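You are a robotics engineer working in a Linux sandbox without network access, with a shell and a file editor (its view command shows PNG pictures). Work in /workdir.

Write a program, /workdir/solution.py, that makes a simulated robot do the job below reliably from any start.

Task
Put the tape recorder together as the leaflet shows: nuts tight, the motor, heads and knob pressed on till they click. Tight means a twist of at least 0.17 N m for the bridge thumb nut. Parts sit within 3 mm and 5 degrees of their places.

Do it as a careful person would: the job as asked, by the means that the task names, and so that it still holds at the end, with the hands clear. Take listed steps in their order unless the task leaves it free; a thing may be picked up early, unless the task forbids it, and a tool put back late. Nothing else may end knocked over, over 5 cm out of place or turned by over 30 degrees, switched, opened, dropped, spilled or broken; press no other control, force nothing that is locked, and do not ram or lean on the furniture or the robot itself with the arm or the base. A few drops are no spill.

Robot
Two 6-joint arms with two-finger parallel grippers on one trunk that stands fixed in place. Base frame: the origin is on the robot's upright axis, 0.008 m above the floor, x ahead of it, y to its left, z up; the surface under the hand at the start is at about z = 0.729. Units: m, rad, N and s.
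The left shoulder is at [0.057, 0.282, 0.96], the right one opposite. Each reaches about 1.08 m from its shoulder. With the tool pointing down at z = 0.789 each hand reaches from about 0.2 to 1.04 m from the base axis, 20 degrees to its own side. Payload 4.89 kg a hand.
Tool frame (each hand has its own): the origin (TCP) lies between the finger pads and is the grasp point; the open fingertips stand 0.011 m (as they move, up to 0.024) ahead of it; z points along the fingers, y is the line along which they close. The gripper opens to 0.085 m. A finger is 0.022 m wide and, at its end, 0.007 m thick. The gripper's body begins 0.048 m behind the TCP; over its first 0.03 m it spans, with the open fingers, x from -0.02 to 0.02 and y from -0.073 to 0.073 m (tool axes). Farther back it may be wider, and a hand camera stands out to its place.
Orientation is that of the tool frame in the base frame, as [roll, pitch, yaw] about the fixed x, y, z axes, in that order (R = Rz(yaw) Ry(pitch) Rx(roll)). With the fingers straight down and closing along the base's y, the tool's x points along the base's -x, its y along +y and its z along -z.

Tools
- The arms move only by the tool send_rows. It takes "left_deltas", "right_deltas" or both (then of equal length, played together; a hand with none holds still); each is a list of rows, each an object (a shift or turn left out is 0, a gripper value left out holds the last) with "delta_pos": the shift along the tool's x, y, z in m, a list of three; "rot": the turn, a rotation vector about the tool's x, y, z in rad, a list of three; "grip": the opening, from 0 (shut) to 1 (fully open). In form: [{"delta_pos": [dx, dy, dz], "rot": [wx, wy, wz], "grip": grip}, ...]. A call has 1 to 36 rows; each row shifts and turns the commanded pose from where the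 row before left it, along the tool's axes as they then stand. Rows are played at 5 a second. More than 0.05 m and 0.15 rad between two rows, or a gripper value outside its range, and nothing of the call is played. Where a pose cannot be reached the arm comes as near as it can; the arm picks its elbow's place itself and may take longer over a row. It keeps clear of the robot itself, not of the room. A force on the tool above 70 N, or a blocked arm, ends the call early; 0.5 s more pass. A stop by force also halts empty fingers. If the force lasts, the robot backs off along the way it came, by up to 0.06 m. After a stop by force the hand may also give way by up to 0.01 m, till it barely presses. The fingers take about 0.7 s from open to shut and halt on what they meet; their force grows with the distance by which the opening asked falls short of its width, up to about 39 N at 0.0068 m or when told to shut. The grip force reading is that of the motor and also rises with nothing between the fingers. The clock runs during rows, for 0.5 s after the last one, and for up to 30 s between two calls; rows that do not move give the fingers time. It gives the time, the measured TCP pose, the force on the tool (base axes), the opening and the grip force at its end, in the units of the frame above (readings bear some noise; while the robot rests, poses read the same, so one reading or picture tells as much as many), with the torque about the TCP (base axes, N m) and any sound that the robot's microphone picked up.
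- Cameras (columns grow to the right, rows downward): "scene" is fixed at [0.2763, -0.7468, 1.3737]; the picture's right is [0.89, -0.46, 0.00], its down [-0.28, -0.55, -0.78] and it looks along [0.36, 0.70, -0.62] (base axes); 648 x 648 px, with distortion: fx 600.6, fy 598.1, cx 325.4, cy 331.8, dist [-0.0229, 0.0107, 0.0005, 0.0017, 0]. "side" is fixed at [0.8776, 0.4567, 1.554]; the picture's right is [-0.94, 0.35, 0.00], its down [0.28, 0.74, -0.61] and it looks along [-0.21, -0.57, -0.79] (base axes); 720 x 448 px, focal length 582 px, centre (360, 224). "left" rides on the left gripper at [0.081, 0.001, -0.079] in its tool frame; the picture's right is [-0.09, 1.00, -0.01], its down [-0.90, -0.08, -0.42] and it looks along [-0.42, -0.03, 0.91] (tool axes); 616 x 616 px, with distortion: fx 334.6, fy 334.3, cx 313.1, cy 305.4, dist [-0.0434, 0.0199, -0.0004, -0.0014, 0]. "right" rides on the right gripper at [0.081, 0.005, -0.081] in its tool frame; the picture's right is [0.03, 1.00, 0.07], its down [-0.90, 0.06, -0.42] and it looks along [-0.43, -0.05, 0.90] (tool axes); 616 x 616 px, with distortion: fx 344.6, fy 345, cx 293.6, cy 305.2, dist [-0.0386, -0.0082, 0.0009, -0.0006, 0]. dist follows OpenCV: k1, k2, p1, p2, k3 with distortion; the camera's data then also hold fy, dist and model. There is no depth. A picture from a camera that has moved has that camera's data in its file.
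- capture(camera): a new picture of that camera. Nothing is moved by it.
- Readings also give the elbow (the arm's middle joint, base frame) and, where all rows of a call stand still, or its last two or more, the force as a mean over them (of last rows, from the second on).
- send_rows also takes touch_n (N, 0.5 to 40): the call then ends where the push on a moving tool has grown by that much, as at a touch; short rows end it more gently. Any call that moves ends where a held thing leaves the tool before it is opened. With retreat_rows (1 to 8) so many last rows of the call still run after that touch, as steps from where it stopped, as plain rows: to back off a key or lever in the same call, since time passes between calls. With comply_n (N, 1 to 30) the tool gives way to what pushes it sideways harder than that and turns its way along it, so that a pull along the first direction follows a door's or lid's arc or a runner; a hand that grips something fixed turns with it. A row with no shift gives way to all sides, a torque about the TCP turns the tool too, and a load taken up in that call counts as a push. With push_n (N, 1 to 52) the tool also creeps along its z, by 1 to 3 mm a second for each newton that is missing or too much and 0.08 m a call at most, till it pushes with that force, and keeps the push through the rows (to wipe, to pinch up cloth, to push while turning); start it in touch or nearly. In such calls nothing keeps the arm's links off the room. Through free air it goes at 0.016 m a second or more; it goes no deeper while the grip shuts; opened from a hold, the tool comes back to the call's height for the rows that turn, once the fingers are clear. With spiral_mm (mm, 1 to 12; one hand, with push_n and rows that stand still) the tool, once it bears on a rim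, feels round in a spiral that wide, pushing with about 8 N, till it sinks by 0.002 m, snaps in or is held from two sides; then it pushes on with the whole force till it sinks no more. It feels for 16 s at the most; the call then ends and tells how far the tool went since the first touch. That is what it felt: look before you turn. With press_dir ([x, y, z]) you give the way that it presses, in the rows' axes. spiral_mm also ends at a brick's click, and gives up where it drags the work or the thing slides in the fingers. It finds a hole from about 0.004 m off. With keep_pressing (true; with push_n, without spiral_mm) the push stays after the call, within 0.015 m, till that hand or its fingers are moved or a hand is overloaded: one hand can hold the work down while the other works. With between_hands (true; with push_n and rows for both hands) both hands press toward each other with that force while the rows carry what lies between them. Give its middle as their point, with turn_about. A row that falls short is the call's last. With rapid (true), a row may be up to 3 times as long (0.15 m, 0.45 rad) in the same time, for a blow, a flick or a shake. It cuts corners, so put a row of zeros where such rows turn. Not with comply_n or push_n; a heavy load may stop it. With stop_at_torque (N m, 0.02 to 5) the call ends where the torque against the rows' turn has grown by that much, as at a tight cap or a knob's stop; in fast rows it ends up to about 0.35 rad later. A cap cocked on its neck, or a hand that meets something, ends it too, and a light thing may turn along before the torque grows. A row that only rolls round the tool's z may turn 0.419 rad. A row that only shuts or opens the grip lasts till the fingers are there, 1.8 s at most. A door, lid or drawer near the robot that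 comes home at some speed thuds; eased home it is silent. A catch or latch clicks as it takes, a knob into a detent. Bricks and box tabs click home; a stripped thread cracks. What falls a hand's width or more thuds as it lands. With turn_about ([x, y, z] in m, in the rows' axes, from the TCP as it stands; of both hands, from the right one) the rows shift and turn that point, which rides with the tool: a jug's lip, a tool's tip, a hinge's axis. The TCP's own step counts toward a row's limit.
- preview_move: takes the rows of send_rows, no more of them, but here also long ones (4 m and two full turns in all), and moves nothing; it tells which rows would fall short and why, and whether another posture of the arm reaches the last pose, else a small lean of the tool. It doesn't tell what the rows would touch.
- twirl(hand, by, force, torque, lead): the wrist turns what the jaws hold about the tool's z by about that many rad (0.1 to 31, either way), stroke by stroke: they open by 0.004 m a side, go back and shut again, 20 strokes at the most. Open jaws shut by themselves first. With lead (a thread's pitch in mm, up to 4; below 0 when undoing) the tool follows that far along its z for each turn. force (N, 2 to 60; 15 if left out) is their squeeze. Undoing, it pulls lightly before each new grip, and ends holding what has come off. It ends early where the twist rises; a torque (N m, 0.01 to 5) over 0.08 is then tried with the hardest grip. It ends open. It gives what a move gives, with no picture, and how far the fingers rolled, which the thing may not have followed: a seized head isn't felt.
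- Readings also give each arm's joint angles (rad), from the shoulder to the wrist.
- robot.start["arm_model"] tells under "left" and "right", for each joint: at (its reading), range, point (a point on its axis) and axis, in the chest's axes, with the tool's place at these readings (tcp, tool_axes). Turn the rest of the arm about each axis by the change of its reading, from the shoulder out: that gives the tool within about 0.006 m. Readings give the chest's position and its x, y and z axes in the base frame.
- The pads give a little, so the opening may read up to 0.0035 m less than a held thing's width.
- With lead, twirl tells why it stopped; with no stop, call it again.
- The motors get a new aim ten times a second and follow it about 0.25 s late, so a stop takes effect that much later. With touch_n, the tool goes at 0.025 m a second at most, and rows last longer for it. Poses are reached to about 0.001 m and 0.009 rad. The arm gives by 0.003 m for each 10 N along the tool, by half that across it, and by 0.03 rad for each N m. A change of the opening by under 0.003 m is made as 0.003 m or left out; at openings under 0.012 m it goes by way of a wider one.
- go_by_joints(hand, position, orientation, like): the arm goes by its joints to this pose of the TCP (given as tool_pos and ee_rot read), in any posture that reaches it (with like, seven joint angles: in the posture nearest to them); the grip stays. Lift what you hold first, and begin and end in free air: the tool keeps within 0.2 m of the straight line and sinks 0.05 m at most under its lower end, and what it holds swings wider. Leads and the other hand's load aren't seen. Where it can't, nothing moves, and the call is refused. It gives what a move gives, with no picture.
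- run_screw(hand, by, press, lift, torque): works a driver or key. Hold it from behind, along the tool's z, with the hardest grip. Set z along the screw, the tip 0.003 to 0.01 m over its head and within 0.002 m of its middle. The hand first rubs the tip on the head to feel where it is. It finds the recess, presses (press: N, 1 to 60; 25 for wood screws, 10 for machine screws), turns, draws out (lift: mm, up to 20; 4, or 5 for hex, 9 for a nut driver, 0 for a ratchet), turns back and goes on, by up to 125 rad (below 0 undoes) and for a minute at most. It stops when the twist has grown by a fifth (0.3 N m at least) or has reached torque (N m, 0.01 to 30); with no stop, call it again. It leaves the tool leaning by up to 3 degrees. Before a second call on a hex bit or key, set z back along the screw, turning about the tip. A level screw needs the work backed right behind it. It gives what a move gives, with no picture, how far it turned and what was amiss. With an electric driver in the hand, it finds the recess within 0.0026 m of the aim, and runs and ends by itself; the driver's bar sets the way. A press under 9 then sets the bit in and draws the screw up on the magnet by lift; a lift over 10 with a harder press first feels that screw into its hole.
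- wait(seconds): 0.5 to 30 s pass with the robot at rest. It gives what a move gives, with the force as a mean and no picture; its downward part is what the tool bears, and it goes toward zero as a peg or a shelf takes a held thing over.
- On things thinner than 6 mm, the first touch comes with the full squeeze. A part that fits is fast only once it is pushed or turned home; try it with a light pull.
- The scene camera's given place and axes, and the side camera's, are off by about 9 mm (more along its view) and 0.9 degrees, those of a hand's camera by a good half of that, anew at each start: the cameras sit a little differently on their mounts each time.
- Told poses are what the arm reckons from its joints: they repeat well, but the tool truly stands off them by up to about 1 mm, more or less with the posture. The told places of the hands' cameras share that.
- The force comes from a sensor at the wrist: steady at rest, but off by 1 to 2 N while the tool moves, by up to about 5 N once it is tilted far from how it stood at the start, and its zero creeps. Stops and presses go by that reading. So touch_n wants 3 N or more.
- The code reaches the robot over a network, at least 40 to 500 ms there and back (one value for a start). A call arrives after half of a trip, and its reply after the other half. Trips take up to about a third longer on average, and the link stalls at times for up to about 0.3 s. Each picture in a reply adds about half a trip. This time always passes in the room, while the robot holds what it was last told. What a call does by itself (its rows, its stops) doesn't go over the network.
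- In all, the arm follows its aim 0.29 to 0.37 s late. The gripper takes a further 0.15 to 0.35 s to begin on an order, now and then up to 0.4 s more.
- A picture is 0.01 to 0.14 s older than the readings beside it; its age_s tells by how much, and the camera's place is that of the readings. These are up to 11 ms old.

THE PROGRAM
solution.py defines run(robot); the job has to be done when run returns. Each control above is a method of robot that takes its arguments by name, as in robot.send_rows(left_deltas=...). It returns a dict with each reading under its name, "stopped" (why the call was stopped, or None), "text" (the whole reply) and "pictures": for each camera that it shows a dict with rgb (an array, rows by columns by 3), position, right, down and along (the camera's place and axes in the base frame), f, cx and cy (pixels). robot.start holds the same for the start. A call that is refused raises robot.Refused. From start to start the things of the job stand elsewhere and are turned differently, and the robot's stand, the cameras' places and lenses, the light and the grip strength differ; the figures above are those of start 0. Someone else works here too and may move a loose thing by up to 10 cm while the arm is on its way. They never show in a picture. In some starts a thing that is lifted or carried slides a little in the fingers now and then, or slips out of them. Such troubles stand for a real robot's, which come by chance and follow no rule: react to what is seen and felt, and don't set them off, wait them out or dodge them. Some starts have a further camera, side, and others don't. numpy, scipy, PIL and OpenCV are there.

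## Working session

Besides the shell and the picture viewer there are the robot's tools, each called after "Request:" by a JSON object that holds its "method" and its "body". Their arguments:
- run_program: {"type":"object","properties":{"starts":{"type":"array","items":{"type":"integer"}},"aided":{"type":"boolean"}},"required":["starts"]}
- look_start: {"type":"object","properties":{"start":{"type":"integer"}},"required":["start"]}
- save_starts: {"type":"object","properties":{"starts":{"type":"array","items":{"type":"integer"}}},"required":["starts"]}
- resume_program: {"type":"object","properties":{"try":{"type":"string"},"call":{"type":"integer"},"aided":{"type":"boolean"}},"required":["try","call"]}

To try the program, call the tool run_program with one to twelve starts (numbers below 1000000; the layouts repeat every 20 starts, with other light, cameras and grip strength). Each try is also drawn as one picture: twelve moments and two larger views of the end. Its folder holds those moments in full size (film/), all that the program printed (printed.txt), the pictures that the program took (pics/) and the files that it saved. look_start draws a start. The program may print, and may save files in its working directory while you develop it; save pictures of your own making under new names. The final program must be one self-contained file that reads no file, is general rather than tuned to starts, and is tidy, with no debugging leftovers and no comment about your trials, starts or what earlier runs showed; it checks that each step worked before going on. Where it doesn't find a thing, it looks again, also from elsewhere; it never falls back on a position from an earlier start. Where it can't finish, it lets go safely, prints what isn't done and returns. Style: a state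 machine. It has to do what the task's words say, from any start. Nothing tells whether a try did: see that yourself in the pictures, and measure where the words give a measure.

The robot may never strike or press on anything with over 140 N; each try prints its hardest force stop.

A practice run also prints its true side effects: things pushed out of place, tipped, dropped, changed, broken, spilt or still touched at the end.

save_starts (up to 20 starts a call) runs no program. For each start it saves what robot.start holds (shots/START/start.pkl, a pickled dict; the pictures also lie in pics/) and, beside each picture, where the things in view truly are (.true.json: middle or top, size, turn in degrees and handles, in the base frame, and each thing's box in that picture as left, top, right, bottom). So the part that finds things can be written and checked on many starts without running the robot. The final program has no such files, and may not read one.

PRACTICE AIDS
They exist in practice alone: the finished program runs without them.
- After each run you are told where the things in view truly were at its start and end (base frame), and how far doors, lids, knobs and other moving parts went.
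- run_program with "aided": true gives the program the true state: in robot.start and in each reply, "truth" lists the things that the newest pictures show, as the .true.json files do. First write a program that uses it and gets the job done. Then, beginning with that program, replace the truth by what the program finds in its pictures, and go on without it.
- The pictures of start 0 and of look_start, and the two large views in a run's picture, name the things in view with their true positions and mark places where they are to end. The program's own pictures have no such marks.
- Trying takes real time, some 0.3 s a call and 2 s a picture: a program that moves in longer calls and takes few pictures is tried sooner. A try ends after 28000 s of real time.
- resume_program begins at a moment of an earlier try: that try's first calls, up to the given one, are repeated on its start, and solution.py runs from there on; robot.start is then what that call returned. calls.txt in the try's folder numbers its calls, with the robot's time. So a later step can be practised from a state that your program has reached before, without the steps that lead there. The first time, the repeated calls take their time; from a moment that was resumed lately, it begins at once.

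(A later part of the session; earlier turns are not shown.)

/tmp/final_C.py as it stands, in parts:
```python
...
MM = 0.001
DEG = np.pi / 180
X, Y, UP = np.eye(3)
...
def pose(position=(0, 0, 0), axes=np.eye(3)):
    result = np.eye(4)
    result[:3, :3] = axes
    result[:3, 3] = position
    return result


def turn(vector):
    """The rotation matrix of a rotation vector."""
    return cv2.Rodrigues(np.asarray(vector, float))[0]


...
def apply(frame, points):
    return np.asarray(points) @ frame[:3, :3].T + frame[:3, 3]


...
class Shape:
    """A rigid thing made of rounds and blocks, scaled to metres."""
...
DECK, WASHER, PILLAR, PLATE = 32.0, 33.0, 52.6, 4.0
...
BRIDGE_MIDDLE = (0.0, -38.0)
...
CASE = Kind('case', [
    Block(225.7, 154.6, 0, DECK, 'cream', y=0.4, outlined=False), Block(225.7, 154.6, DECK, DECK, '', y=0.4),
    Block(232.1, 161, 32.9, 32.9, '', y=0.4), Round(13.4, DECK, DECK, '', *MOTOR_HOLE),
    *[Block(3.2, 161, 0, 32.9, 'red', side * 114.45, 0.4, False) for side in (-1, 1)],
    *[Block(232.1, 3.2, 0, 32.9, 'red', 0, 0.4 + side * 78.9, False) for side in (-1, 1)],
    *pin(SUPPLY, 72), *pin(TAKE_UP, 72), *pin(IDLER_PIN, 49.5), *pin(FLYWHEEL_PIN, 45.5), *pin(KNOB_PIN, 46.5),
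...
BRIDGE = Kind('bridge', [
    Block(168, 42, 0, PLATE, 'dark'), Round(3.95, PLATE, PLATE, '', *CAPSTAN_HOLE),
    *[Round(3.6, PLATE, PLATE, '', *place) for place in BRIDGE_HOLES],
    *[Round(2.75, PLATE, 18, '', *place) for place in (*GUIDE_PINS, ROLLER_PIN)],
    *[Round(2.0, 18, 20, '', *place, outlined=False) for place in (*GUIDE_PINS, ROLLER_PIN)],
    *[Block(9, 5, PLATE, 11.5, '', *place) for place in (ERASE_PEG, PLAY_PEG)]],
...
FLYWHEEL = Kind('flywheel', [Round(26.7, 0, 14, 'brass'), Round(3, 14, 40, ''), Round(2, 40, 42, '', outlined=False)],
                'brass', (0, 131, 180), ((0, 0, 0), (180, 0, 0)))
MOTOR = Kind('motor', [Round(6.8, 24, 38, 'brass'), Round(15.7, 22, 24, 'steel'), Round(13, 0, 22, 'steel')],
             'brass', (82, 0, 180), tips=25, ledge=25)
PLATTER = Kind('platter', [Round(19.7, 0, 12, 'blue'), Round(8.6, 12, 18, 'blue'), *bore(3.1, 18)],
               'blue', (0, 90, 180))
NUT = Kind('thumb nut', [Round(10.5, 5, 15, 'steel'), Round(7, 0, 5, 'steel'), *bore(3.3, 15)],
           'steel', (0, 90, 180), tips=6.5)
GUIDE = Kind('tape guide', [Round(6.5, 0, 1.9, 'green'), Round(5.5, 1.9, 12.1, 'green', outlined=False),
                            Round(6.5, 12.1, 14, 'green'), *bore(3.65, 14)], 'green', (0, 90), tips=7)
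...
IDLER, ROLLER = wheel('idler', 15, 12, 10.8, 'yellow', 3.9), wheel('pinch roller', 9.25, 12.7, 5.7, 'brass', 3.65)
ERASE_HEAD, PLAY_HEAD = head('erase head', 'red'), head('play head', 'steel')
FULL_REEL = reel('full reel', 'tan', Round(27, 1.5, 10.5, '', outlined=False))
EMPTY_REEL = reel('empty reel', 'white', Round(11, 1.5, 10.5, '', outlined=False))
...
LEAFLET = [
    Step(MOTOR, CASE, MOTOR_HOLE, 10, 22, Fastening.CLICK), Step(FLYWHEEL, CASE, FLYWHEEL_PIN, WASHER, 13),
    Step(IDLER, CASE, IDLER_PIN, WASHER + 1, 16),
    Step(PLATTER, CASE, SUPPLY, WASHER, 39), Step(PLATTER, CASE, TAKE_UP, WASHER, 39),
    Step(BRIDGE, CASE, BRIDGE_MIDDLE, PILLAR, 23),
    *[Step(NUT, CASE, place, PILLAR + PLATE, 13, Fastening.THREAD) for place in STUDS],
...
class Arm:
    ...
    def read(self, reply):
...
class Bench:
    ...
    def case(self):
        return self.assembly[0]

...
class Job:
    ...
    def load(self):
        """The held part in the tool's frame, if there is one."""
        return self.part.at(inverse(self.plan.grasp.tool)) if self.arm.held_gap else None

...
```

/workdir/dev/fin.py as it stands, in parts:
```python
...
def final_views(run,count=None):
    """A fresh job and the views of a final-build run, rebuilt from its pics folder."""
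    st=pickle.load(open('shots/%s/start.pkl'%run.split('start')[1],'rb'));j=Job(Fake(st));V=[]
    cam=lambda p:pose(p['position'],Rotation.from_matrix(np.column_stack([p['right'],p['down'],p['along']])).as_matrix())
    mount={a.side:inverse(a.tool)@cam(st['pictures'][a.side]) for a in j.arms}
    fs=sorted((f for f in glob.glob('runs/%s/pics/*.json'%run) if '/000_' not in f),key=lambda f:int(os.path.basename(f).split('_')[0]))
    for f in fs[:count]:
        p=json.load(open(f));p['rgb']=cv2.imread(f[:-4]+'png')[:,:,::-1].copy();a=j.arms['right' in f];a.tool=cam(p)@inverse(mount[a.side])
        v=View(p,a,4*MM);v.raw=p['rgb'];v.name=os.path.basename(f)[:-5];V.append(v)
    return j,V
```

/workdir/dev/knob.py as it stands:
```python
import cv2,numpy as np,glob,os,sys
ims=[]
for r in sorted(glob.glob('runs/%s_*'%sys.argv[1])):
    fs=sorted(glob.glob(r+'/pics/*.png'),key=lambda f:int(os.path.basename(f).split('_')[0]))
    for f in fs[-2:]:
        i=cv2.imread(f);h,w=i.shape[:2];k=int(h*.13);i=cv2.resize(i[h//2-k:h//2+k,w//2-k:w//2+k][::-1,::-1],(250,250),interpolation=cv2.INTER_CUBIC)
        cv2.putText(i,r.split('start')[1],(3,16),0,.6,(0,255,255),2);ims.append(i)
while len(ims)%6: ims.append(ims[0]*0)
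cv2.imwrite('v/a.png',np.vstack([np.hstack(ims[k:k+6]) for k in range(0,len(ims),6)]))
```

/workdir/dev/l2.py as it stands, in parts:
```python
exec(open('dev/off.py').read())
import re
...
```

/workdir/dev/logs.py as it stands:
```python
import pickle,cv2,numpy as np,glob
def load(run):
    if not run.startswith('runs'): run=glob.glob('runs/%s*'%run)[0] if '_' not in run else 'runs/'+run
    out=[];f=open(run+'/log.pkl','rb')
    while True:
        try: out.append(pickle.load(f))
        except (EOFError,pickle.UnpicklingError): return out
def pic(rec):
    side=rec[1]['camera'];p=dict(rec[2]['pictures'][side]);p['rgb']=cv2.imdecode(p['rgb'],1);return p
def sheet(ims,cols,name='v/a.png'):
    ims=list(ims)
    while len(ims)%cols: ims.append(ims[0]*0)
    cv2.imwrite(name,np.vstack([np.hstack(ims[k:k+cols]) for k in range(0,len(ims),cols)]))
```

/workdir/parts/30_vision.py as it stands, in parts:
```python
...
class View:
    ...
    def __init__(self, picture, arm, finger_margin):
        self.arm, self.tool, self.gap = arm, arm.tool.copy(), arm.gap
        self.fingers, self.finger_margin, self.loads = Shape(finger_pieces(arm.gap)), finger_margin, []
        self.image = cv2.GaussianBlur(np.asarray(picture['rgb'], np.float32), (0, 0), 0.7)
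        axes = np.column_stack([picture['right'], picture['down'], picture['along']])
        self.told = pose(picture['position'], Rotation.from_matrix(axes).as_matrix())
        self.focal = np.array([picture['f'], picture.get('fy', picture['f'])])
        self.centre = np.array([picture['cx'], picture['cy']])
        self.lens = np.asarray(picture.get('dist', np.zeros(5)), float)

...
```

Request:
{"method": "run_program", "body": {"starts": [3013,3014,3015,3016,3017,3018,3019,3020,3021,3022,3023,3024]}}

```text
start 3013: the program ran to its end; ended at 1836 s after 902 calls; force stops 0; side effects: none; picture: runs/042_start3013/film.png
truly, at the start (base frame, m): tape recorder case middle [0.735, -0.07, 0.772], turned -173.0 degrees; capstan flywheel middle [0.72, 0.259, 0.757], turned -15.0 degrees; idler wheel middle [0.601, -0.187, 0.742], turned -177.0 degrees; reel platter middle [0.565, -0.257, 0.745], turned 14.0 degrees; reel platter middle [0.515, -0.321, 0.745], turned -158.0 degrees; head bridge middle [0.523, -0.037, 0.751], turned -107.0 degrees; pinch roller middle [0.782, 0.04, 0.743], turned 115.0 degrees; tape guide middle [0.666, -0.255, 0.743], turned -58.0 degrees; tape guide middle [0.756, -0.231, 0.743], turned 155.0 degrees; full tape reel middle [0.867, 0.188, 0.742], turned 101.0 degrees; empty tape reel middle [0.817, -0.188, 0.742], turned 30.0 degrees; tape motor middle [0.573, 0.262, 0.752], turned 85.0 degrees; bridge thumb nut middle [0.636, 0.127, 0.744], turned 74.0 degrees; bridge thumb nut middle [0.719, 0.147, 0.744], turned 2.0 degrees; erase head middle [0.834, 0.286, 0.743], turned 112.0 degrees; play head middle [0.547, 0.139, 0.743], turned 6.0 degrees
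truly, at the end (base frame, m): tape recorder case middle [0.734, -0.069, 0.772], turned -173.0 degrees; capstan flywheel middle [0.698, -0.048, 0.791], turned -48.0 degrees; idler wheel middle [0.739, -0.057, 0.777], turned 160.0 degrees; reel platter middle [0.788, -0.104, 0.779], turned 31.0 degrees; reel platter middle [0.69, -0.116, 0.779], turned -141.0 degrees; head bridge middle [0.73, -0.032, 0.797], turned -173.0 degrees; pinch roller middle [0.697, -0.034, 0.799], turned 110.0 degrees; tape guide middle [0.677, -0.05, 0.799], turned -48.0 degrees; tape guide middle [0.783, -0.039, 0.799], turned -155.0 degrees; full tape reel middle [0.788, -0.105, 0.794], turned 138.0 degrees; empty tape reel middle [0.691, -0.117, 0.794], turned 98.0 degrees; tape motor middle [0.761, -0.062, 0.765], turned 177.0 degrees; bridge thumb nut middle [0.659, -0.039, 0.8], turned -176.0 degrees; bridge thumb nut middle [0.8, -0.021, 0.8], turned 154.0 degrees; erase head middle [0.759, -0.036, 0.801], turned -174.0 degrees; play head middle [0.731, -0.039, 0.801], turned -173.0 degrees

start 3014: the program ran to its end; ended at 1774 s after 921 calls; force stops 0; side effects: none; picture: runs/042_start3014/film.png
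truly, at the start (base frame, m): tape recorder case middle [0.843, -0.082, 0.768], turned -21.0 degrees; capstan flywheel middle [0.879, 0.161, 0.753], turned -133.0 degrees; idler wheel middle [0.689, 0.146, 0.738], turned 87.0 degrees; reel platter middle [0.88, -0.312, 0.741], turned -48.0 degrees; reel platter middle [0.605, -0.324, 0.741], turned 22.0 degrees; head bridge middle [0.673, -0.083, 0.751], turned -109.0 degrees; pinch roller middle [0.589, -0.151, 0.739], turned 113.0 degrees; tape guide middle [0.81, -0.224, 0.739], turned 177.0 degrees; tape guide middle [0.62, -0.254, 0.739], turned 177.0 degrees; full tape reel middle [0.771, -0.315, 0.738], turned -158.0 degrees; empty tape reel middle [0.791, 0.223, 0.738], turned 95.0 degrees; tape motor middle [0.704, 0.08, 0.747], turned -149.0 degrees; bridge thumb nut middle [0.563, -0.39, 0.74], turned -36.0 degrees; bridge thumb nut middle [0.638, -0.199, 0.74], turned -45.0 degrees; erase head middle [0.805, 0.087, 0.739], turned 168.0 degrees; play head middle [0.688, 0.235, 0.739], turned 31.0 degrees
truly, at the end (base frame, m): tape recorder case middle [0.842, -0.082, 0.768], turned -21.0 degrees; capstan flywheel middle [0.865, -0.118, 0.787], turned -143.0 degrees; idler wheel middle [0.832, -0.091, 0.773], turned 27.0 degrees; reel platter middle [0.811, -0.026, 0.775], turned -28.0 degrees; reel platter middle [0.903, -0.061, 0.775], turned 41.0 degrees; head bridge middle [0.829, -0.118, 0.794], turned -20.0 degrees; pinch roller middle [0.86, -0.131, 0.795], turned 156.0 degrees; tape guide middle [0.785, -0.088, 0.796], turned 154.0 degrees; tape guide middle [0.885, -0.125, 0.796], turned 161.0 degrees; full tape reel middle [0.811, -0.026, 0.79], turned -142.0 degrees; empty tape reel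 middle [0.903, -0.061, 0.79], turned 54.0 degrees; tape motor middle [0.815, -0.077, 0.761], turned 91.0 degrees; bridge thumb nut middle [0.895, -0.145, 0.796], turned -172.0 degrees; bridge thumb nut middle [0.761, -0.095, 0.796], turned -143.0 degrees; erase head middle [0.805, -0.101, 0.797], turned -20.0 degrees; play head middle [0.831, -0.111, 0.797], turned -20.0 degrees

start 3015: the program ran to its end; ended at 2089 s after 967 calls; force stops 0; side effects: none; picture: runs/042_start3015/film.png
truly, at the start (base frame, m): tape recorder case middle [0.712, 0.052, 0.769], turned -87.0 degrees; capstan flywheel middle [0.709, 0.418, 0.754], turned 82.0 degrees; idler wheel middle [0.492, -0.057, 0.738], turned 96.0 degrees; reel platter middle [0.488, 0.116, 0.741], turned -90.0 degrees; reel platter middle [0.712, -0.124, 0.741], turned -59.0 degrees; head bridge middle [0.555, -0.077, 0.747], turned 95.0 degrees; pinch roller middle [0.437, 0.368, 0.739], turned 141.0 degrees; tape guide middle [0.561, -0.208, 0.739], turned -178.0 degrees; tape guide middle [0.84, -0.199, 0.739], turned 91.0 degrees; full tape reel middle [0.643, -0.216, 0.738], turned -46.0 degrees; empty tape reel middle [0.575, 0.337, 0.738], turned -158.0 degrees; tape motor middle [0.708, 0.3, 0.748], turned 52.0 degrees; bridge thumb nut middle [0.485, 0.21, 0.74], turned 66.0 degrees; bridge thumb nut middle [0.75, 0.233, 0.74], turned -114.0 degrees; erase head middle [0.648, -0.134, 0.739], turned 22.0 degrees; play head middle [0.864, -0.232, 0.739], turned 50.0 degrees
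truly, at the end (base frame, m): tape recorder case middle [0.712, 0.052, 0.769], turned -88.0 degrees; capstan flywheel middle [0.686, 0.016, 0.789], turned 16.0 degrees; idler wheel middle [0.699, 0.059, 0.774], turned 29.0 degrees; reel platter middle [0.753, 0.106, 0.776], turned -88.0 degrees; reel platter middle [0.757, 0.003, 0.776], turned -47.0 degrees; head bridge middle [0.673, 0.05, 0.796], turned -88.0 degrees; pinch roller middle [0.673, 0.016, 0.797], turned 127.0 degrees; tape guide middle [0.684, 0.105, 0.798], turned -126.0 degrees; tape guide middle [0.689, -0.007, 0.798], turned 139.0 degrees; full tape reel middle [0.753, 0.105, 0.792], turned -24.0 degrees; empty tape reel middle [0.757, 0.003, 0.792], turned 175.0 degrees; tape motor middle [0.706, 0.081, 0.762], turned 83.0 degrees; bridge thumb nut middle [0.673, -0.023, 0.798], turned -22.0 degrees; bridge thumb nut middle [0.667, 0.125, 0.798], turned 107.0 degrees; erase head middle [0.68, 0.079, 0.8], turned -88.0 degrees; play head middle [0.681, 0.051, 0.8], turned -87.0 degrees

start 3016: the program ran to its end; ended at 1940 s after 921 calls; force stops 0; side effects: none; picture: runs/042_start3016/film.png
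truly, at the start (base frame, m): tape recorder case middle [0.779, -0.058, 0.769], turned -85.0 degrees; capstan flywheel middle [0.795, 0.18, 0.755], turned -36.0 degrees; idler wheel middle [0.609, 0.174, 0.74], turned 83.0 degrees; reel platter middle [0.63, -0.325, 0.743], turned -159.0 degrees; reel platter middle [0.788, -0.303, 0.743], turned -95.0 degrees; head bridge middle [0.561, -0.085, 0.752], turned 122.0 degrees; pinch roller middle [0.703, 0.128, 0.741], turned -179.0 degrees; tape guide middle [0.641, -0.109, 0.741], turned -148.0 degrees; tape guide middle [0.554, -0.171, 0.741], turned 134.0 degrees; full tape reel middle [0.995, 0.151, 0.74], turned -93.0 degrees; empty tape reel middle [0.551, -0.401, 0.74], turned 76.0 degrees; tape motor middle [0.569, 0.057, 0.749], turned -98.0 degrees; bridge thumb nut middle [0.801, -0.194, 0.742], turned 104.0 degrees; bridge thumb nut middle [0.771, -0.355, 0.742], turned 77.0 degrees; erase head middle [0.69, 0.197, 0.741], turned -97.0 degrees; play head middle [0.81, -0.244, 0.741], turned 57.0 degrees
truly, at the end (base frame, m): tape recorder case middle [0.778, -0.059, 0.769], turned -85.0 degrees; capstan flywheel middle [0.756, -0.094, 0.788], turned -90.0 degrees; idler wheel middle [0.766, -0.054, 0.774], turned -11.0 degrees; reel platter middle [0.823, -0.103, 0.776], turned -144.0 degrees; reel platter middle [0.814, -0.007, 0.776], turned -89.0 degrees; head bridge middle [0.742, -0.062, 0.794], turned -84.0 degrees; pinch roller middle [0.744, -0.094, 0.796], turned -179.0 degrees; tape guide middle [0.749, -0.011, 0.796], turned -67.0 degrees; tape guide middle [0.759, -0.114, 0.796], turned -171.0 degrees; full tape reel middle [0.814, -0.007, 0.79], turned -54.0 degrees; empty tape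 reel middle [0.822, -0.103, 0.79], turned 147.0 degrees; tape motor middle [0.771, -0.033, 0.762], turned 76.0 degrees; bridge thumb nut middle [0.733, 0.006, 0.797], turned 10.0 degrees; bridge thumb nut middle [0.746, -0.131, 0.797], turned 111.0 degrees; erase head middle [0.746, -0.035, 0.798], turned -84.0 degrees; play head middle [0.749, -0.061, 0.798], turned 96.0 degrees

start 3017: the program ran to its end; ended at 2171 s after 966 calls; force stops 0; side effects: none; picture: runs/042_start3017/film.png
truly, at the start (base frame, m): tape recorder case middle [0.663, 0.036, 0.785], turned -86.0 degrees; capstan flywheel middle [0.738, 0.297, 0.769], turned 89.0 degrees; idler wheel middle [0.607, 0.366, 0.753], turned 175.0 degrees; reel platter middle [0.496, -0.248, 0.756], turned 59.0 degrees; reel platter middle [0.796, -0.214, 0.756], turned 5.0 degrees; head bridge middle [0.507, 0.049, 0.766], turned 88.0 degrees; pinch roller middle [0.557, -0.218, 0.753], turned -154.0 degrees; tape guide middle [0.653, 0.372, 0.754], turned -130.0 degrees; tape guide middle [0.72, -0.264, 0.754], turned 40.0 degrees; full tape reel middle [0.736, -0.173, 0.753], turned -30.0 degrees; empty tape reel middle [0.593, -0.141, 0.753], turned -98.0 degrees; tape motor middle [0.628, 0.305, 0.763], turned 48.0 degrees; bridge thumb nut middle [0.47, -0.087, 0.755], turned -62.0 degrees; bridge thumb nut middle [0.447, 0.034, 0.755], turned 97.0 degrees; erase head middle [0.448, -0.043, 0.753], turned -1.0 degrees; play head middle [0.551, 0.197, 0.753], turned -50.0 degrees
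truly, at the end (base frame, m): tape recorder case middle [0.663, 0.036, 0.785], turned -86.0 degrees; capstan flywheel middle [0.637, -0.003, 0.805], turned 24.0 degrees; idler wheel middle [0.649, 0.042, 0.79], turned 70.0 degrees; reel platter middle [0.711, -0.014, 0.793], turned 83.0 degrees; reel platter middle [0.703, 0.093, 0.793], turned 19.0 degrees; head bridge middle [0.622, 0.033, 0.813], turned -86.0 degrees; pinch roller middle [0.623, -0.003, 0.814], turned -167.0 degrees; tape guide middle [0.631, 0.09, 0.815], turned 117.0 degrees; tape guide middle [0.64, -0.026, 0.815], turned 99.0 degrees; full tape reel middle [0.703, 0.093, 0.809], turned -14.0 degrees; empty tape reel middle [0.711, -0.014, 0.809], turned -114.0 degrees; tape motor middle [0.656, 0.065, 0.777], turned 123.0 degrees; bridge thumb nut middle [0.625, -0.044, 0.816], turned 77.0 degrees; bridge thumb nut middle [0.614, 0.11, 0.816], turned -178.0 degrees; erase head middle [0.628, 0.063, 0.817], turned -86.0 degrees; play head middle [0.63, 0.034, 0.817], turned -86.0 degrees

start 3018: the program ran to its end; ended at 1893 s after 936 calls; force stops 0; side effects: none; picture: runs/042_start3018/film.png
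truly, at the start (base frame, m): tape recorder case middle [0.73, -0.068, 0.77], turned -114.0 degrees; capstan flywheel middle [0.965, 0.133, 0.756], turned 94.0 degrees; idler wheel middle [0.718, -0.266, 0.743], turned -96.0 degrees; reel platter middle [0.596, -0.302, 0.745], turned 30.0 degrees; reel platter middle [0.626, -0.201, 0.745], turned -172.0 degrees; head bridge middle [0.571, -0.1, 0.755], turned -105.0 degrees; pinch roller middle [0.65, 0.234, 0.743], turned -166.0 degrees; tape guide middle [0.573, 0.178, 0.743], turned 135.0 degrees; tape guide middle [0.612, -0.262, 0.743], turned 75.0 degrees; full tape reel middle [0.805, -0.316, 0.743], turned -57.0 degrees; empty tape reel middle [0.719, -0.351, 0.743], turned -111.0 degrees; tape motor middle [0.695, 0.133, 0.751], turned -22.0 degrees; bridge thumb nut middle [0.48, -0.141, 0.742], turned -118.0 degrees; bridge thumb nut middle [0.55, 0.013, 0.744], turned -134.0 degrees; erase head middle [0.824, -0.224, 0.743], turned -29.0 degrees; play head middle [0.883, 0.181, 0.743], turned 25.0 degrees
truly, at the end (base frame, m): tape recorder case middle [0.727, -0.069, 0.77], turned -113.0 degrees; capstan flywheel middle [0.692, -0.088, 0.788], turned 75.0 degrees; idler wheel middle [0.719, -0.059, 0.775], turned -47.0 degrees; reel platter middle [0.744, -0.127, 0.777], turned 36.0 degrees; reel platter middle [0.781, -0.042, 0.777], turned 175.0 degrees; head bridge middle [0.695, -0.054, 0.794], turned -113.0 degrees; pinch roller middle [0.681, -0.083, 0.796], turned 167.0 degrees; tape guide middle [0.724, -0.015, 0.796], turned -144.0 degrees; tape guide middle [0.685, -0.107, 0.796], turned 114.0 degrees; full tape reel middle [0.781, -0.042, 0.791], turned -40.0 degrees; empty tape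 reel middle [0.745, -0.127, 0.791], turned -84.0 degrees; tape motor middle [0.733, -0.044, 0.764], turned 63.0 degrees; bridge thumb nut middle [0.666, -0.116, 0.797], turned -52.0 degrees; bridge thumb nut middle [0.719, 0.007, 0.797], turned 8.0 degrees; erase head middle [0.712, -0.033, 0.798], turned -114.0 degrees; play head middle [0.701, -0.057, 0.798], turned -113.0 degrees

start 3019: the program ran to its end; ended at 1766 s after 911 calls; force stops 0; side effects: none; picture: runs/042_start3019/film.png
truly, at the start (base frame, m): tape recorder case middle [0.638, 0.137, 0.775], turned -85.0 degrees; capstan flywheel middle [0.76, 0.406, 0.759], turned 138.0 degrees; idler wheel middle [0.472, 0.401, 0.744], turned -135.0 degrees; reel platter middle [0.669, -0.112, 0.747], turned 101.0 degrees; reel platter middle [0.786, -0.009, 0.747], turned 65.0 degrees; head bridge middle [0.45, 0.138, 0.756], turned -51.0 degrees; pinch roller middle [0.681, -0.027, 0.744], turned -39.0 degrees; tape guide middle [0.475, -0.062, 0.745], turned 21.0 degrees; tape guide middle [0.406, 0.27, 0.745], turned -22.0 degrees; full tape reel middle [0.443, 0.346, 0.744], turned -45.0 degrees; empty tape reel middle [0.844, -0.155, 0.744], turned -177.0 degrees; tape motor middle [0.596, 0.323, 0.754], turned -136.0 degrees; bridge thumb nut middle [0.774, 0.16, 0.746], turned 71.0 degrees; bridge thumb nut middle [0.531, -0.095, 0.746], turned 63.0 degrees; erase head middle [0.5, 0.007, 0.744], turned -95.0 degrees; play head middle [0.612, -0.093, 0.744], turned 20.0 degrees
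truly, at the end (base frame, m): tape recorder case middle [0.638, 0.136, 0.775], turned -86.0 degrees; capstan flywheel middle [0.614, 0.099, 0.794], turned 77.0 degrees; idler wheel middle [0.625, 0.142, 0.78], turned -91.0 degrees; reel platter middle [0.684, 0.088, 0.782], turned 117.0 degrees; reel platter middle [0.677, 0.191, 0.782], turned 79.0 degrees; head bridge middle [0.599, 0.133, 0.801], turned -86.0 degrees; pinch roller middle [0.6, 0.098, 0.803], turned 11.0 degrees; tape guide middle [0.616, 0.077, 0.804], turned -30.0 degrees; tape guide middle [0.608, 0.187, 0.804], turned -119.0 degrees; full tape reel middle [0.677, 0.191, 0.797], turned -60.0 degrees; empty tape reel middle [0.685, 0.088, 0.797], turned -173.0 degrees; tape motor middle [0.631, 0.165, 0.767], turned 122.0 degrees; bridge thumb nut middle [0.591, 0.207, 0.804], turned 173.0 degrees; bridge thumb nut middle [0.602, 0.059, 0.804], turned -180.0 degrees; erase head middle [0.605, 0.163, 0.805], turned -85.0 degrees; play head middle [0.607, 0.134, 0.805], turned 94.0 degrees

start 3020: the program ran to its end; ended at 1714 s after 890 calls; force stops 0; side effects: none; picture: runs/042_start3020/film.png
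truly, at the start (base frame, m): tape recorder case middle [0.676, -0.162, 0.762], turned -93.0 degrees; capstan flywheel middle [0.513, 0.063, 0.749], turned -39.0 degrees; idler wheel middle [0.606, -0.342, 0.735], turned -169.0 degrees; reel platter middle [0.591, 0.211, 0.737], turned -2.0 degrees; reel platter middle [0.503, -0.004, 0.737], turned 64.0 degrees; head bridge middle [0.794, 0.11, 0.738], turned 4.0 degrees; pinch roller middle [0.497, -0.397, 0.735], turned -3.0 degrees; tape guide middle [0.486, -0.158, 0.736], turned 28.0 degrees; tape guide middle [0.562, -0.231, 0.736], turned 146.0 degrees; full tape reel middle [0.804, -0.007, 0.735], turned -10.0 degrees; empty tape reel middle [0.615, 0.019, 0.735], turned 39.0 degrees; tape motor middle [0.673, 0.205, 0.743], turned 108.0 degrees; bridge thumb nut middle [0.584, 0.155, 0.736], turned -109.0 degrees; bridge thumb nut middle [0.52, -0.23, 0.736], turned 69.0 degrees; erase head middle [0.812, -0.319, 0.735], turned 160.0 degrees; play head middle [0.615, 0.095, 0.735], turned 7.0 degrees
truly, at the end (base frame, m): tape recorder case middle [0.673, -0.162, 0.762], turned -93.0 degrees; capstan flywheel middle [0.647, -0.192, 0.78], turned -75.0 degrees; idler wheel middle [0.662, -0.156, 0.767], turned -98.0 degrees; reel platter middle [0.71, -0.21, 0.769], turned -25.0 degrees; reel platter middle [0.714, -0.117, 0.769], turned 51.0 degrees; head bridge middle [0.638, -0.161, 0.786], turned -93.0 degrees; pinch roller middle [0.635, -0.192, 0.788], turned 12.0 degrees; tape guide middle [0.647, -0.213, 0.788], turned 83.0 degrees; tape guide middle [0.652, -0.113, 0.788], turned -142.0 degrees; full tape reel middle [0.714, -0.117, 0.783], turned -12.0 degrees; empty tape reel middle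 [0.71, -0.21, 0.783], turned 17.0 degrees; tape motor middle [0.67, -0.136, 0.756], turned 90.0 degrees; bridge thumb nut middle [0.633, -0.227, 0.789], turned 143.0 degrees; bridge thumb nut middle [0.639, -0.094, 0.789], turned -109.0 degrees; erase head middle [0.646, -0.135, 0.79], turned 87.0 degrees; play head middle [0.645, -0.161, 0.79], turned 87.0 degrees

start 3021: the program ran to its end; ended at 1901 s after 981 calls; force stops 0; side effects: none; picture: runs/042_start3021/film.png
truly, at the start (base frame, m): tape recorder case middle [0.636, 0.173, 0.778], turned -77.0 degrees; capstan flywheel middle [0.724, 0.495, 0.763], turned 103.0 degrees; idler wheel middle [0.5, -0.103, 0.749], turned -115.0 degrees; reel platter middle [0.509, 0.018, 0.752], turned 124.0 degrees; reel platter middle [0.636, 0.387, 0.752], turned 92.0 degrees; head bridge middle [0.482, 0.148, 0.762], turned -76.0 degrees; pinch roller middle [0.453, 0.016, 0.749], turned -81.0 degrees; tape guide middle [0.786, 0.066, 0.75], turned 140.0 degrees; tape guide middle [0.579, 0.358, 0.75], turned 102.0 degrees; full tape reel middle [0.599, -0.117, 0.749], turned 10.0 degrees; empty tape reel middle [0.811, -0.031, 0.749], turned 127.0 degrees; tape motor middle [0.636, 0.447, 0.758], turned 46.0 degrees; bridge thumb nut middle [0.707, -0.003, 0.75], turned 81.0 degrees; bridge thumb nut middle [0.49, 0.328, 0.75], turned 95.0 degrees; erase head middle [0.398, 0.266, 0.749], turned 177.0 degrees; play head middle [0.754, 0.042, 0.749], turned -178.0 degrees
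truly, at the end (base frame, m): tape recorder case middle [0.633, 0.174, 0.778], turned -77.0 degrees; capstan flywheel middle [0.616, 0.135, 0.796], turned 32.0 degrees; idler wheel middle [0.62, 0.177, 0.783], turned -52.0 degrees; reel platter middle [0.683, 0.135, 0.785], turned 137.0 degrees; reel platter middle [0.661, 0.23, 0.785], turned 75.0 degrees; head bridge middle [0.597, 0.165, 0.803], turned -77.0 degrees; pinch roller middle [0.604, 0.132, 0.804], turned -43.0 degrees; tape guide middle [0.622, 0.115, 0.805], turned 93.0 degrees; tape guide middle [0.598, 0.217, 0.805], turned 18.0 degrees; full tape reel middle [0.661, 0.23, 0.799], turned 32.0 degrees; empty tape reel middle [0.684, 0.136, 0.799], turned 129.0 degrees; tape motor middle [0.622, 0.199, 0.771], turned 81.0 degrees; bridge thumb nut middle [0.61, 0.097, 0.805], turned -133.0 degrees; bridge thumb nut middle [0.579, 0.233, 0.805], turned 163.0 degrees; erase head middle [0.598, 0.193, 0.806], turned -77.0 degrees; play head middle [0.604, 0.167, 0.806], turned 104.0 degrees

start 3022: the program ran to its end; ended at 1999 s after 895 calls; force stops 0; side effects: none; picture: runs/042_start3022/film.png
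truly, at the start (base frame, m): tape recorder case middle [0.653, 0.117, 0.774], turned -75.0 degrees; capstan flywheel middle [0.727, 0.399, 0.759], turned 121.0 degrees; idler wheel middle [0.636, -0.242, 0.745], turned -154.0 degrees; reel platter middle [0.657, 0.375, 0.748], turned -166.0 degrees; reel platter middle [0.518, -0.117, 0.748], turned 172.0 degrees; head bridge middle [0.508, 0.011, 0.758], turned -74.0 degrees; pinch roller middle [0.634, 0.254, 0.745], turned 23.0 degrees; tape guide middle [0.604, -0.27, 0.746], turned 166.0 degrees; tape guide middle [0.611, 0.309, 0.746], turned -52.0 degrees; full tape reel middle [0.812, 0.063, 0.745], turned 0.0 degrees; empty tape reel middle [0.789, -0.081, 0.745], turned 62.0 degrees; tape motor middle [0.726, 0.311, 0.754], turned 40.0 degrees; bridge thumb nut middle [0.458, -0.025, 0.746], turned -31.0 degrees; bridge thumb nut middle [0.667, -0.094, 0.746], turned -37.0 degrees; erase head middle [0.514, -0.207, 0.745], turned 147.0 degrees; play head middle [0.725, -0.234, 0.745], turned 4.0 degrees
truly, at the end (base frame, m): tape recorder case middle [0.652, 0.116, 0.774], turned -75.0 degrees; capstan flywheel middle [0.636, 0.078, 0.792], turned 59.0 degrees; idler wheel middle [0.639, 0.119, 0.778], turned -68.0 degrees; reel platter middle [0.678, 0.173, 0.78], turned -160.0 degrees; reel platter middle [0.704, 0.08, 0.78], turned 168.0 degrees; head bridge middle [0.616, 0.107, 0.799], turned -75.0 degrees; pinch roller middle [0.624, 0.075, 0.8], turned 80.0 degrees; tape guide middle [0.642, 0.058, 0.8], turned -136.0 degrees; tape guide middle [0.615, 0.158, 0.8], turned -143.0 degrees; full tape reel middle [0.678, 0.173, 0.795], turned 5.0 degrees; empty tape reel middle [0.703, 0.081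, 0.795], turned 77.0 degrees; tape motor middle [0.641, 0.141, 0.766], turned -16.0 degrees; bridge thumb nut middle [0.596, 0.173, 0.801], turned 147.0 degrees; bridge thumb nut middle [0.633, 0.039, 0.801], turned -158.0 degrees; erase head middle [0.616, 0.135, 0.802], turned 106.0 degrees; play head middle [0.623, 0.109, 0.802], turned -74.0 degrees

start 3023: the program ran to its end; ended at 1694 s after 900 calls; force stops 0; side effects: none; picture: runs/042_start3023/film.png
truly, at the start (base frame, m): tape recorder case middle [0.718, 0.128, 0.776], turned -87.0 degrees; capstan flywheel middle [0.655, 0.342, 0.76], turned -158.0 degrees; idler wheel middle [0.762, -0.101, 0.744], turned 15.0 degrees; reel platter middle [0.564, 0.288, 0.747], turned -139.0 degrees; reel platter middle [0.556, 0.217, 0.747], turned 90.0 degrees; head bridge middle [0.513, -0.097, 0.749], turned -71.0 degrees; pinch roller middle [0.608, 0.053, 0.745], turned 16.0 degrees; tape guide middle [0.863, -0.216, 0.745], turned -179.0 degrees; tape guide middle [0.687, -0.094, 0.745], turned 76.0 degrees; full tape reel middle [0.795, 0.379, 0.744], turned -78.0 degrees; empty tape reel middle [0.701, -0.186, 0.744], turned -49.0 degrees; tape motor middle [0.555, 0.35, 0.754], turned -108.0 degrees; bridge thumb nut middle [0.474, 0.101, 0.746], turned 43.0 degrees; bridge thumb nut middle [0.826, -0.053, 0.746], turned -5.0 degrees; erase head middle [0.592, -0.005, 0.745], turned -131.0 degrees; play head middle [0.504, 0.221, 0.745], turned -30.0 degrees
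truly, at the end (base frame, m): tape recorder case middle [0.717, 0.128, 0.776], turned -87.0 degrees; capstan flywheel middle [0.691, 0.091, 0.795], turned -145.0 degrees; idler wheel middle [0.704, 0.134, 0.781], turned 66.0 degrees; reel platter middle [0.763, 0.077, 0.783], turned -156.0 degrees; reel platter middle [0.758, 0.182, 0.783], turned 93.0 degrees; head bridge middle [0.677, 0.126, 0.803], turned -87.0 degrees; pinch roller middle [0.678, 0.091, 0.804], turned -6.0 degrees; tape guide middle [0.694, 0.069, 0.805], turned -139.0 degrees; tape guide middle [0.688, 0.181, 0.805], turned 173.0 degrees; full tape reel middle [0.758, 0.181, 0.799], turned -55.0 degrees; empty tape reel middle [0.763, 0.078, 0.799], turned -35.0 degrees; tape motor middle [0.711, 0.157, 0.768], turned 81.0 degrees; bridge thumb nut middle [0.671, 0.201, 0.805], turned 35.0 degrees; bridge thumb nut middle [0.678, 0.051, 0.805], turned -12.0 degrees; erase head middle [0.684, 0.156, 0.806], turned 93.0 degrees; play head middle [0.685, 0.127, 0.806], turned 93.0 degrees

start 3024: the program ran to its end; ended at 1953 s after 936 calls; force stops 0; side effects: none; picture: runs/042_start3024/film.png
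truly, at the start (base frame, m): tape recorder case middle [0.743, 0.084, 0.784], turned -103.0 degrees; capstan flywheel middle [0.764, 0.282, 0.768], turned 78.0 degrees; idler wheel middle [0.534, -0.117, 0.753], turned 90.0 degrees; reel platter middle [0.598, -0.07, 0.756], turned -167.0 degrees; reel platter middle [0.748, -0.082, 0.756], turned 11.0 degrees; head bridge middle [0.548, 0.066, 0.766], turned -82.0 degrees; pinch roller middle [0.576, -0.236, 0.753], turned -46.0 degrees; tape guide middle [0.55, 0.18, 0.754], turned 96.0 degrees; tape guide middle [0.87, 0.033, 0.754], turned 108.0 degrees; full tape reel middle [0.677, -0.154, 0.753], turned -130.0 degrees; empty tape reel middle [0.852, -0.141, 0.753], turned 48.0 degrees; tape motor middle [0.622, 0.28, 0.762], turned 46.0 degrees; bridge thumb nut middle [0.951, 0.295, 0.754], turned 44.0 degrees; bridge thumb nut middle [0.539, 0.304, 0.754], turned 6.0 degrees; erase head middle [0.599, -0.128, 0.753], turned -104.0 degrees; play head middle [0.563, 0.403, 0.753], turned 59.0 degrees
truly, at the end (base frame, m): tape recorder case middle [0.742, 0.085, 0.784], turned -103.0 degrees; capstan flywheel middle [0.707, 0.056, 0.805], turned 63.0 degrees; idler wheel middle [0.731, 0.094, 0.79], turned 117.0 degrees; reel platter middle [0.773, 0.023, 0.792], turned -176.0 degrees; reel platter middle [0.798, 0.126, 0.792], turned 31.0 degrees; head bridge middle [0.703, 0.094, 0.812], turned -103.0 degrees; pinch roller middle [0.694, 0.059, 0.814], turned -68.0 degrees; tape guide middle [0.702, 0.033, 0.814], turned 46.0 degrees; tape guide middle [0.729, 0.145, 0.814], turned 179.0 degrees; full tape reel middle [0.798, 0.126, 0.808], turned -113.0 degrees; empty tape reel middle [0.773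, 0.023, 0.808], turned 63.0 degrees; tape motor middle [0.745, 0.115, 0.777], turned 58.0 degrees; bridge thumb nut middle [0.683, 0.02, 0.815], turned 89.0 degrees; bridge thumb nut middle [0.718, 0.169, 0.815], turned 72.0 degrees; erase head middle [0.718, 0.121, 0.816], turned 77.0 degrees; play head middle [0.711, 0.092, 0.816], turned 77.0 degrees
```

```bash
cd /workdir; cat > /tmp/t.py <<'E'
exec(open('dev/off.py').read());import json
# case(x y z yaw) fly idler platter platter bridge roller guide guide full empty motor nut nut erase play | yaws bridge erase play
D='''3008 678 -26 780 173 648 3 798 685 -15 784 626 -60 786 721 -71 786 682 10 804 650 15 806 730 -8 806 627 4 806 721 -72 801 626 -61 801 705 -25 772 751 5 807 613 21 807 708 -1 808 681 3 808 173 173 173
3012 715 -1 777 -99 682 -31 797 703 7 783 748 -58 785 765 43 785 676 6 804 670 -29 806 680 -53 806 698 56 806 765 43 800 749 -59 800 715 28 770 662 -68 807 685 78 807 689 33 808 685 4 808 -99 -99 -99
3013 734 -69 772 -173 698 -48 791 739 -57 777 788 -104 779 690 -116 779 730 -32 797 697 -34 799 677 -50 799 783 -39 799 788 -105 794 691 -117 794 761 -62 765 659 -39 800 800 -21 800 759 -36 801 731 -39 801 -173 -174 -173
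3014 842 -82 768 -21 865 -118 787 832 -91 773 811 -26 775 903 -61 775 829 -118 794 860 -131 795 785 -88 796 885 -125 796 811 -26 790 903 -61 790 815 -77 761 895 -145 796 761 -95 796 805 -101 797 831 -111 797 -20 -20 -20
3015 712 52 769 -88 686 16 789 699 59 774 753 106 776 757 3 776 673 50 796 673 16 797 684 105 798 689 -7 798 753 105 792 757 3 792 706 81 762 673 -23 798 667 125 798 680 79 800 681 51 800 -88 -88 -87
3016 778 -59 769 -85 756 -94 788 766 -54 774 823 -103 776 814 -7 776 742 -62 794 744 -94 796 749 -11 796 759 -114 796 814 -7 790 822 -103 790 771 -33 762 733 6 797 746 -131 797 746 -35 798 749 -61 798 -84 -84 96
3017 663 36 785 -86 637 -3 805 649 42 790 711 -14 793 703 93 793 622 33 813 623 -3 814 631 90 815 640 -26 815 703 93 809 711 -14 809 656 65 777 625 -44 816 614 110 816 628 63 817 630 34 817 -86 -86 -86
3018 727 -69 770 -113 692 -88 788 719 -59 775 744 -127 777 781 -42 777 695 -54 794 681 -83 796 724 -15 796 685 -107 796 781 -42 791 745 -127 791 733 -44 764 666 -116 797 719 7 797 712 -33 798 701 -57 798 -113 -114 -113
3019 638 136 775 -86 614 99 794 625 142 780 684 88 782 677 191 782 599 133 801 600 98 803 616 77 804 608 187 804 677 191 797 685 88 797 631 165 767 591 207 804 602 59 804 605 163 805 607 134 805 -86 -85 94
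3020 673 -162 762 -93 647 -192 780 662 -156 767 710 -210 769 714 -117 769 638 -161 786 635 -192 788 647 -213 788 652 -113 788 714 -117 783 710 -210 783 670 -136 756 633 -227 789 639 -94 789 646 -135 790 645 -161 790 -93 87 87
3021 633 174 778 -77 616 135 796 620 177 783 683 135 785 661 230 785 597 165 803 604 132 804 622 115 805 598 217 805 661 230 799 684 136 799 622 199 771 610 97 805 579 233 805 598 193 806 604 167 806 -77 -77 104
3022 652 116 774 -75 636 78 792 639 119 778 678 173 780 704 80 780 616 107 799 624 75 800 642 58 800 615 158 800 678 173 795 703 81 795 641 141 766 596 173 801 633 39 801 616 135 802 623 109 802 -75 106 -74
3023 717 128 776 -87 691 91 795 704 134 781 763 77 783 758 182 783 677 126 803 678 91 804 694 69 805 688 181 805 758 181 799 763 78 799 711 157 768 671 201 805 678 51 805 684 156 806 685 127 806 -87 93 93
3024 742 85 784 -103 707 56 805 731 94 790 773 23 792 798 126 792 703 94 812 694 59 814 702 33 814 729 145 814 798 126 808 773 23 808 745 115 777 683 20 815 718 169 815 718 121 816 711 92 816 -103 77 77'''
K=[FLYWHEEL,IDLER,PLATTER,PLATTER,BRIDGE,ROLLER,GUIDE,GUIDE,FULL_REEL,EMPTY_REEL,MOTOR,NUT,NUT,ERASE_HEAD,PLAY_HEAD]
for line in D.split('\n'):
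    n,*v=map(int,line.split());v=np.array(v,float)
    t=next(t for f in glob.glob('shots/%d/pics/*.true.json'%(2000+n%20)) for t in json.load(open(f))['things'] if 'case' in t['name']);s=t['size'][0]/.232
    C=pose(v[:3]*MM-UP*36*s*MM,turn(UP*v[3]*DEG))@pose((0,-.4*MM*s,0));B=C@pose(np.array([*BRIDGE_MIDDLE,PILLAR])*s*MM);E=[];used=set()
    for k,p in zip(K,v[4:-3].reshape(-1,3)*MM):
        e,st=min(((np.linalg.norm(apply(C if st.holder is CASE else B,np.array([*st.place,st.level])*s*MM+Shape(k.pieces,s).middle)-p),i) for i,st in enumerate(LEAFLET) if st.kind is k));E.append((e*1000,k.name));used.add(st)
    r=glob.glob('runs/04[12]_start%d'%n)[0];fs=sorted(glob.glob(r+'/pics/*.json'),key=lambda f:int(os.path.basename(f).split('_')[0]));fs=[f for f in fs if '/000_' not in f][16:]
    P=[json.load(open(f)) for f in fs];d=np.array([(C[2,3]-p['position'][2])/p['along'][2] for p in P])>.268
    wide=[os.path.basename(fs[i])[:-5] for i in range(len(d)-2) if d[i:i+3].all() and not (i and d[i-1])]
    print(n,'seats',len(used),'worst %.1f mm %s'%max(E),'yaw',(v[-3]-v[3]+180)%360-180,(v[-2:]-v[3]+90)%180-90,'pics',len(fs),'wide searches',wide,'printed',repr(open(r+'/printed.txt').read()) if os.path.exists(r+'/printed.txt') else None)
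E
python /tmp/t.py; python dev/knob.py '04[12]'
```

```text
3008 seats 15 worst 1.8 mm bridge yaw 0.0 [0. 0.] pics 133 wide searches [] printed ''
3012 seats 15 worst 2.4 mm platter yaw 0.0 [0. 0.] pics 156 wide searches ['627_left', '735_right'] printed ''
3013 seats 15 worst 1.8 mm empty reel yaw 0.0 [-1.  0.] pics 133 wide searches [] printed ''
3014 seats 15 worst 1.6 mm flywheel yaw 1.0 [1. 1.] pics 139 wide searches ['780_right'] printed ''
3015 seats 15 worst 1.7 mm empty reel yaw 0.0 [0. 1.] pics 143 wide searches ['287_right'] printed ''
3016 seats 15 worst 1.8 mm flywheel yaw 1.0 [1. 1.] pics 135 wide searches [] printed ''
3017 seats 15 worst 2.0 mm platter yaw 0.0 [0. 0.] pics 147 wide searches ['117_left', '380_right'] printed ''
3018 seats 15 worst 1.7 mm erase head yaw 0.0 [-1.  0.] pics 141 wide searches ['227_right'] printed ''
3019 seats 15 worst 1.3 mm bridge yaw 0.0 [1. 0.] pics 139 wide searches ['203_left'] printed ''
3020 seats 15 worst 1.9 mm full reel yaw 0.0 [0. 0.] pics 133 wide searches [] printed ''
3021 seats 15 worst 1.6 mm platter yaw 0.0 [0. 1.] pics 152 wide searches [] printed ''
3022 seats 15 worst 1.4 mm empty reel yaw 0.0 [1. 1.] pics 131 wide searches [] printed ''
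3023 seats 15 worst 1.8 mm full reel yaw 0.0 [0. 0.] pics 137 wide searches ['835_right'] printed ''
3024 seats 15 worst 2.0 mm full reel yaw 0.0 [0. 0.] pics 142 wide searches ['288_left'] printed ''
```

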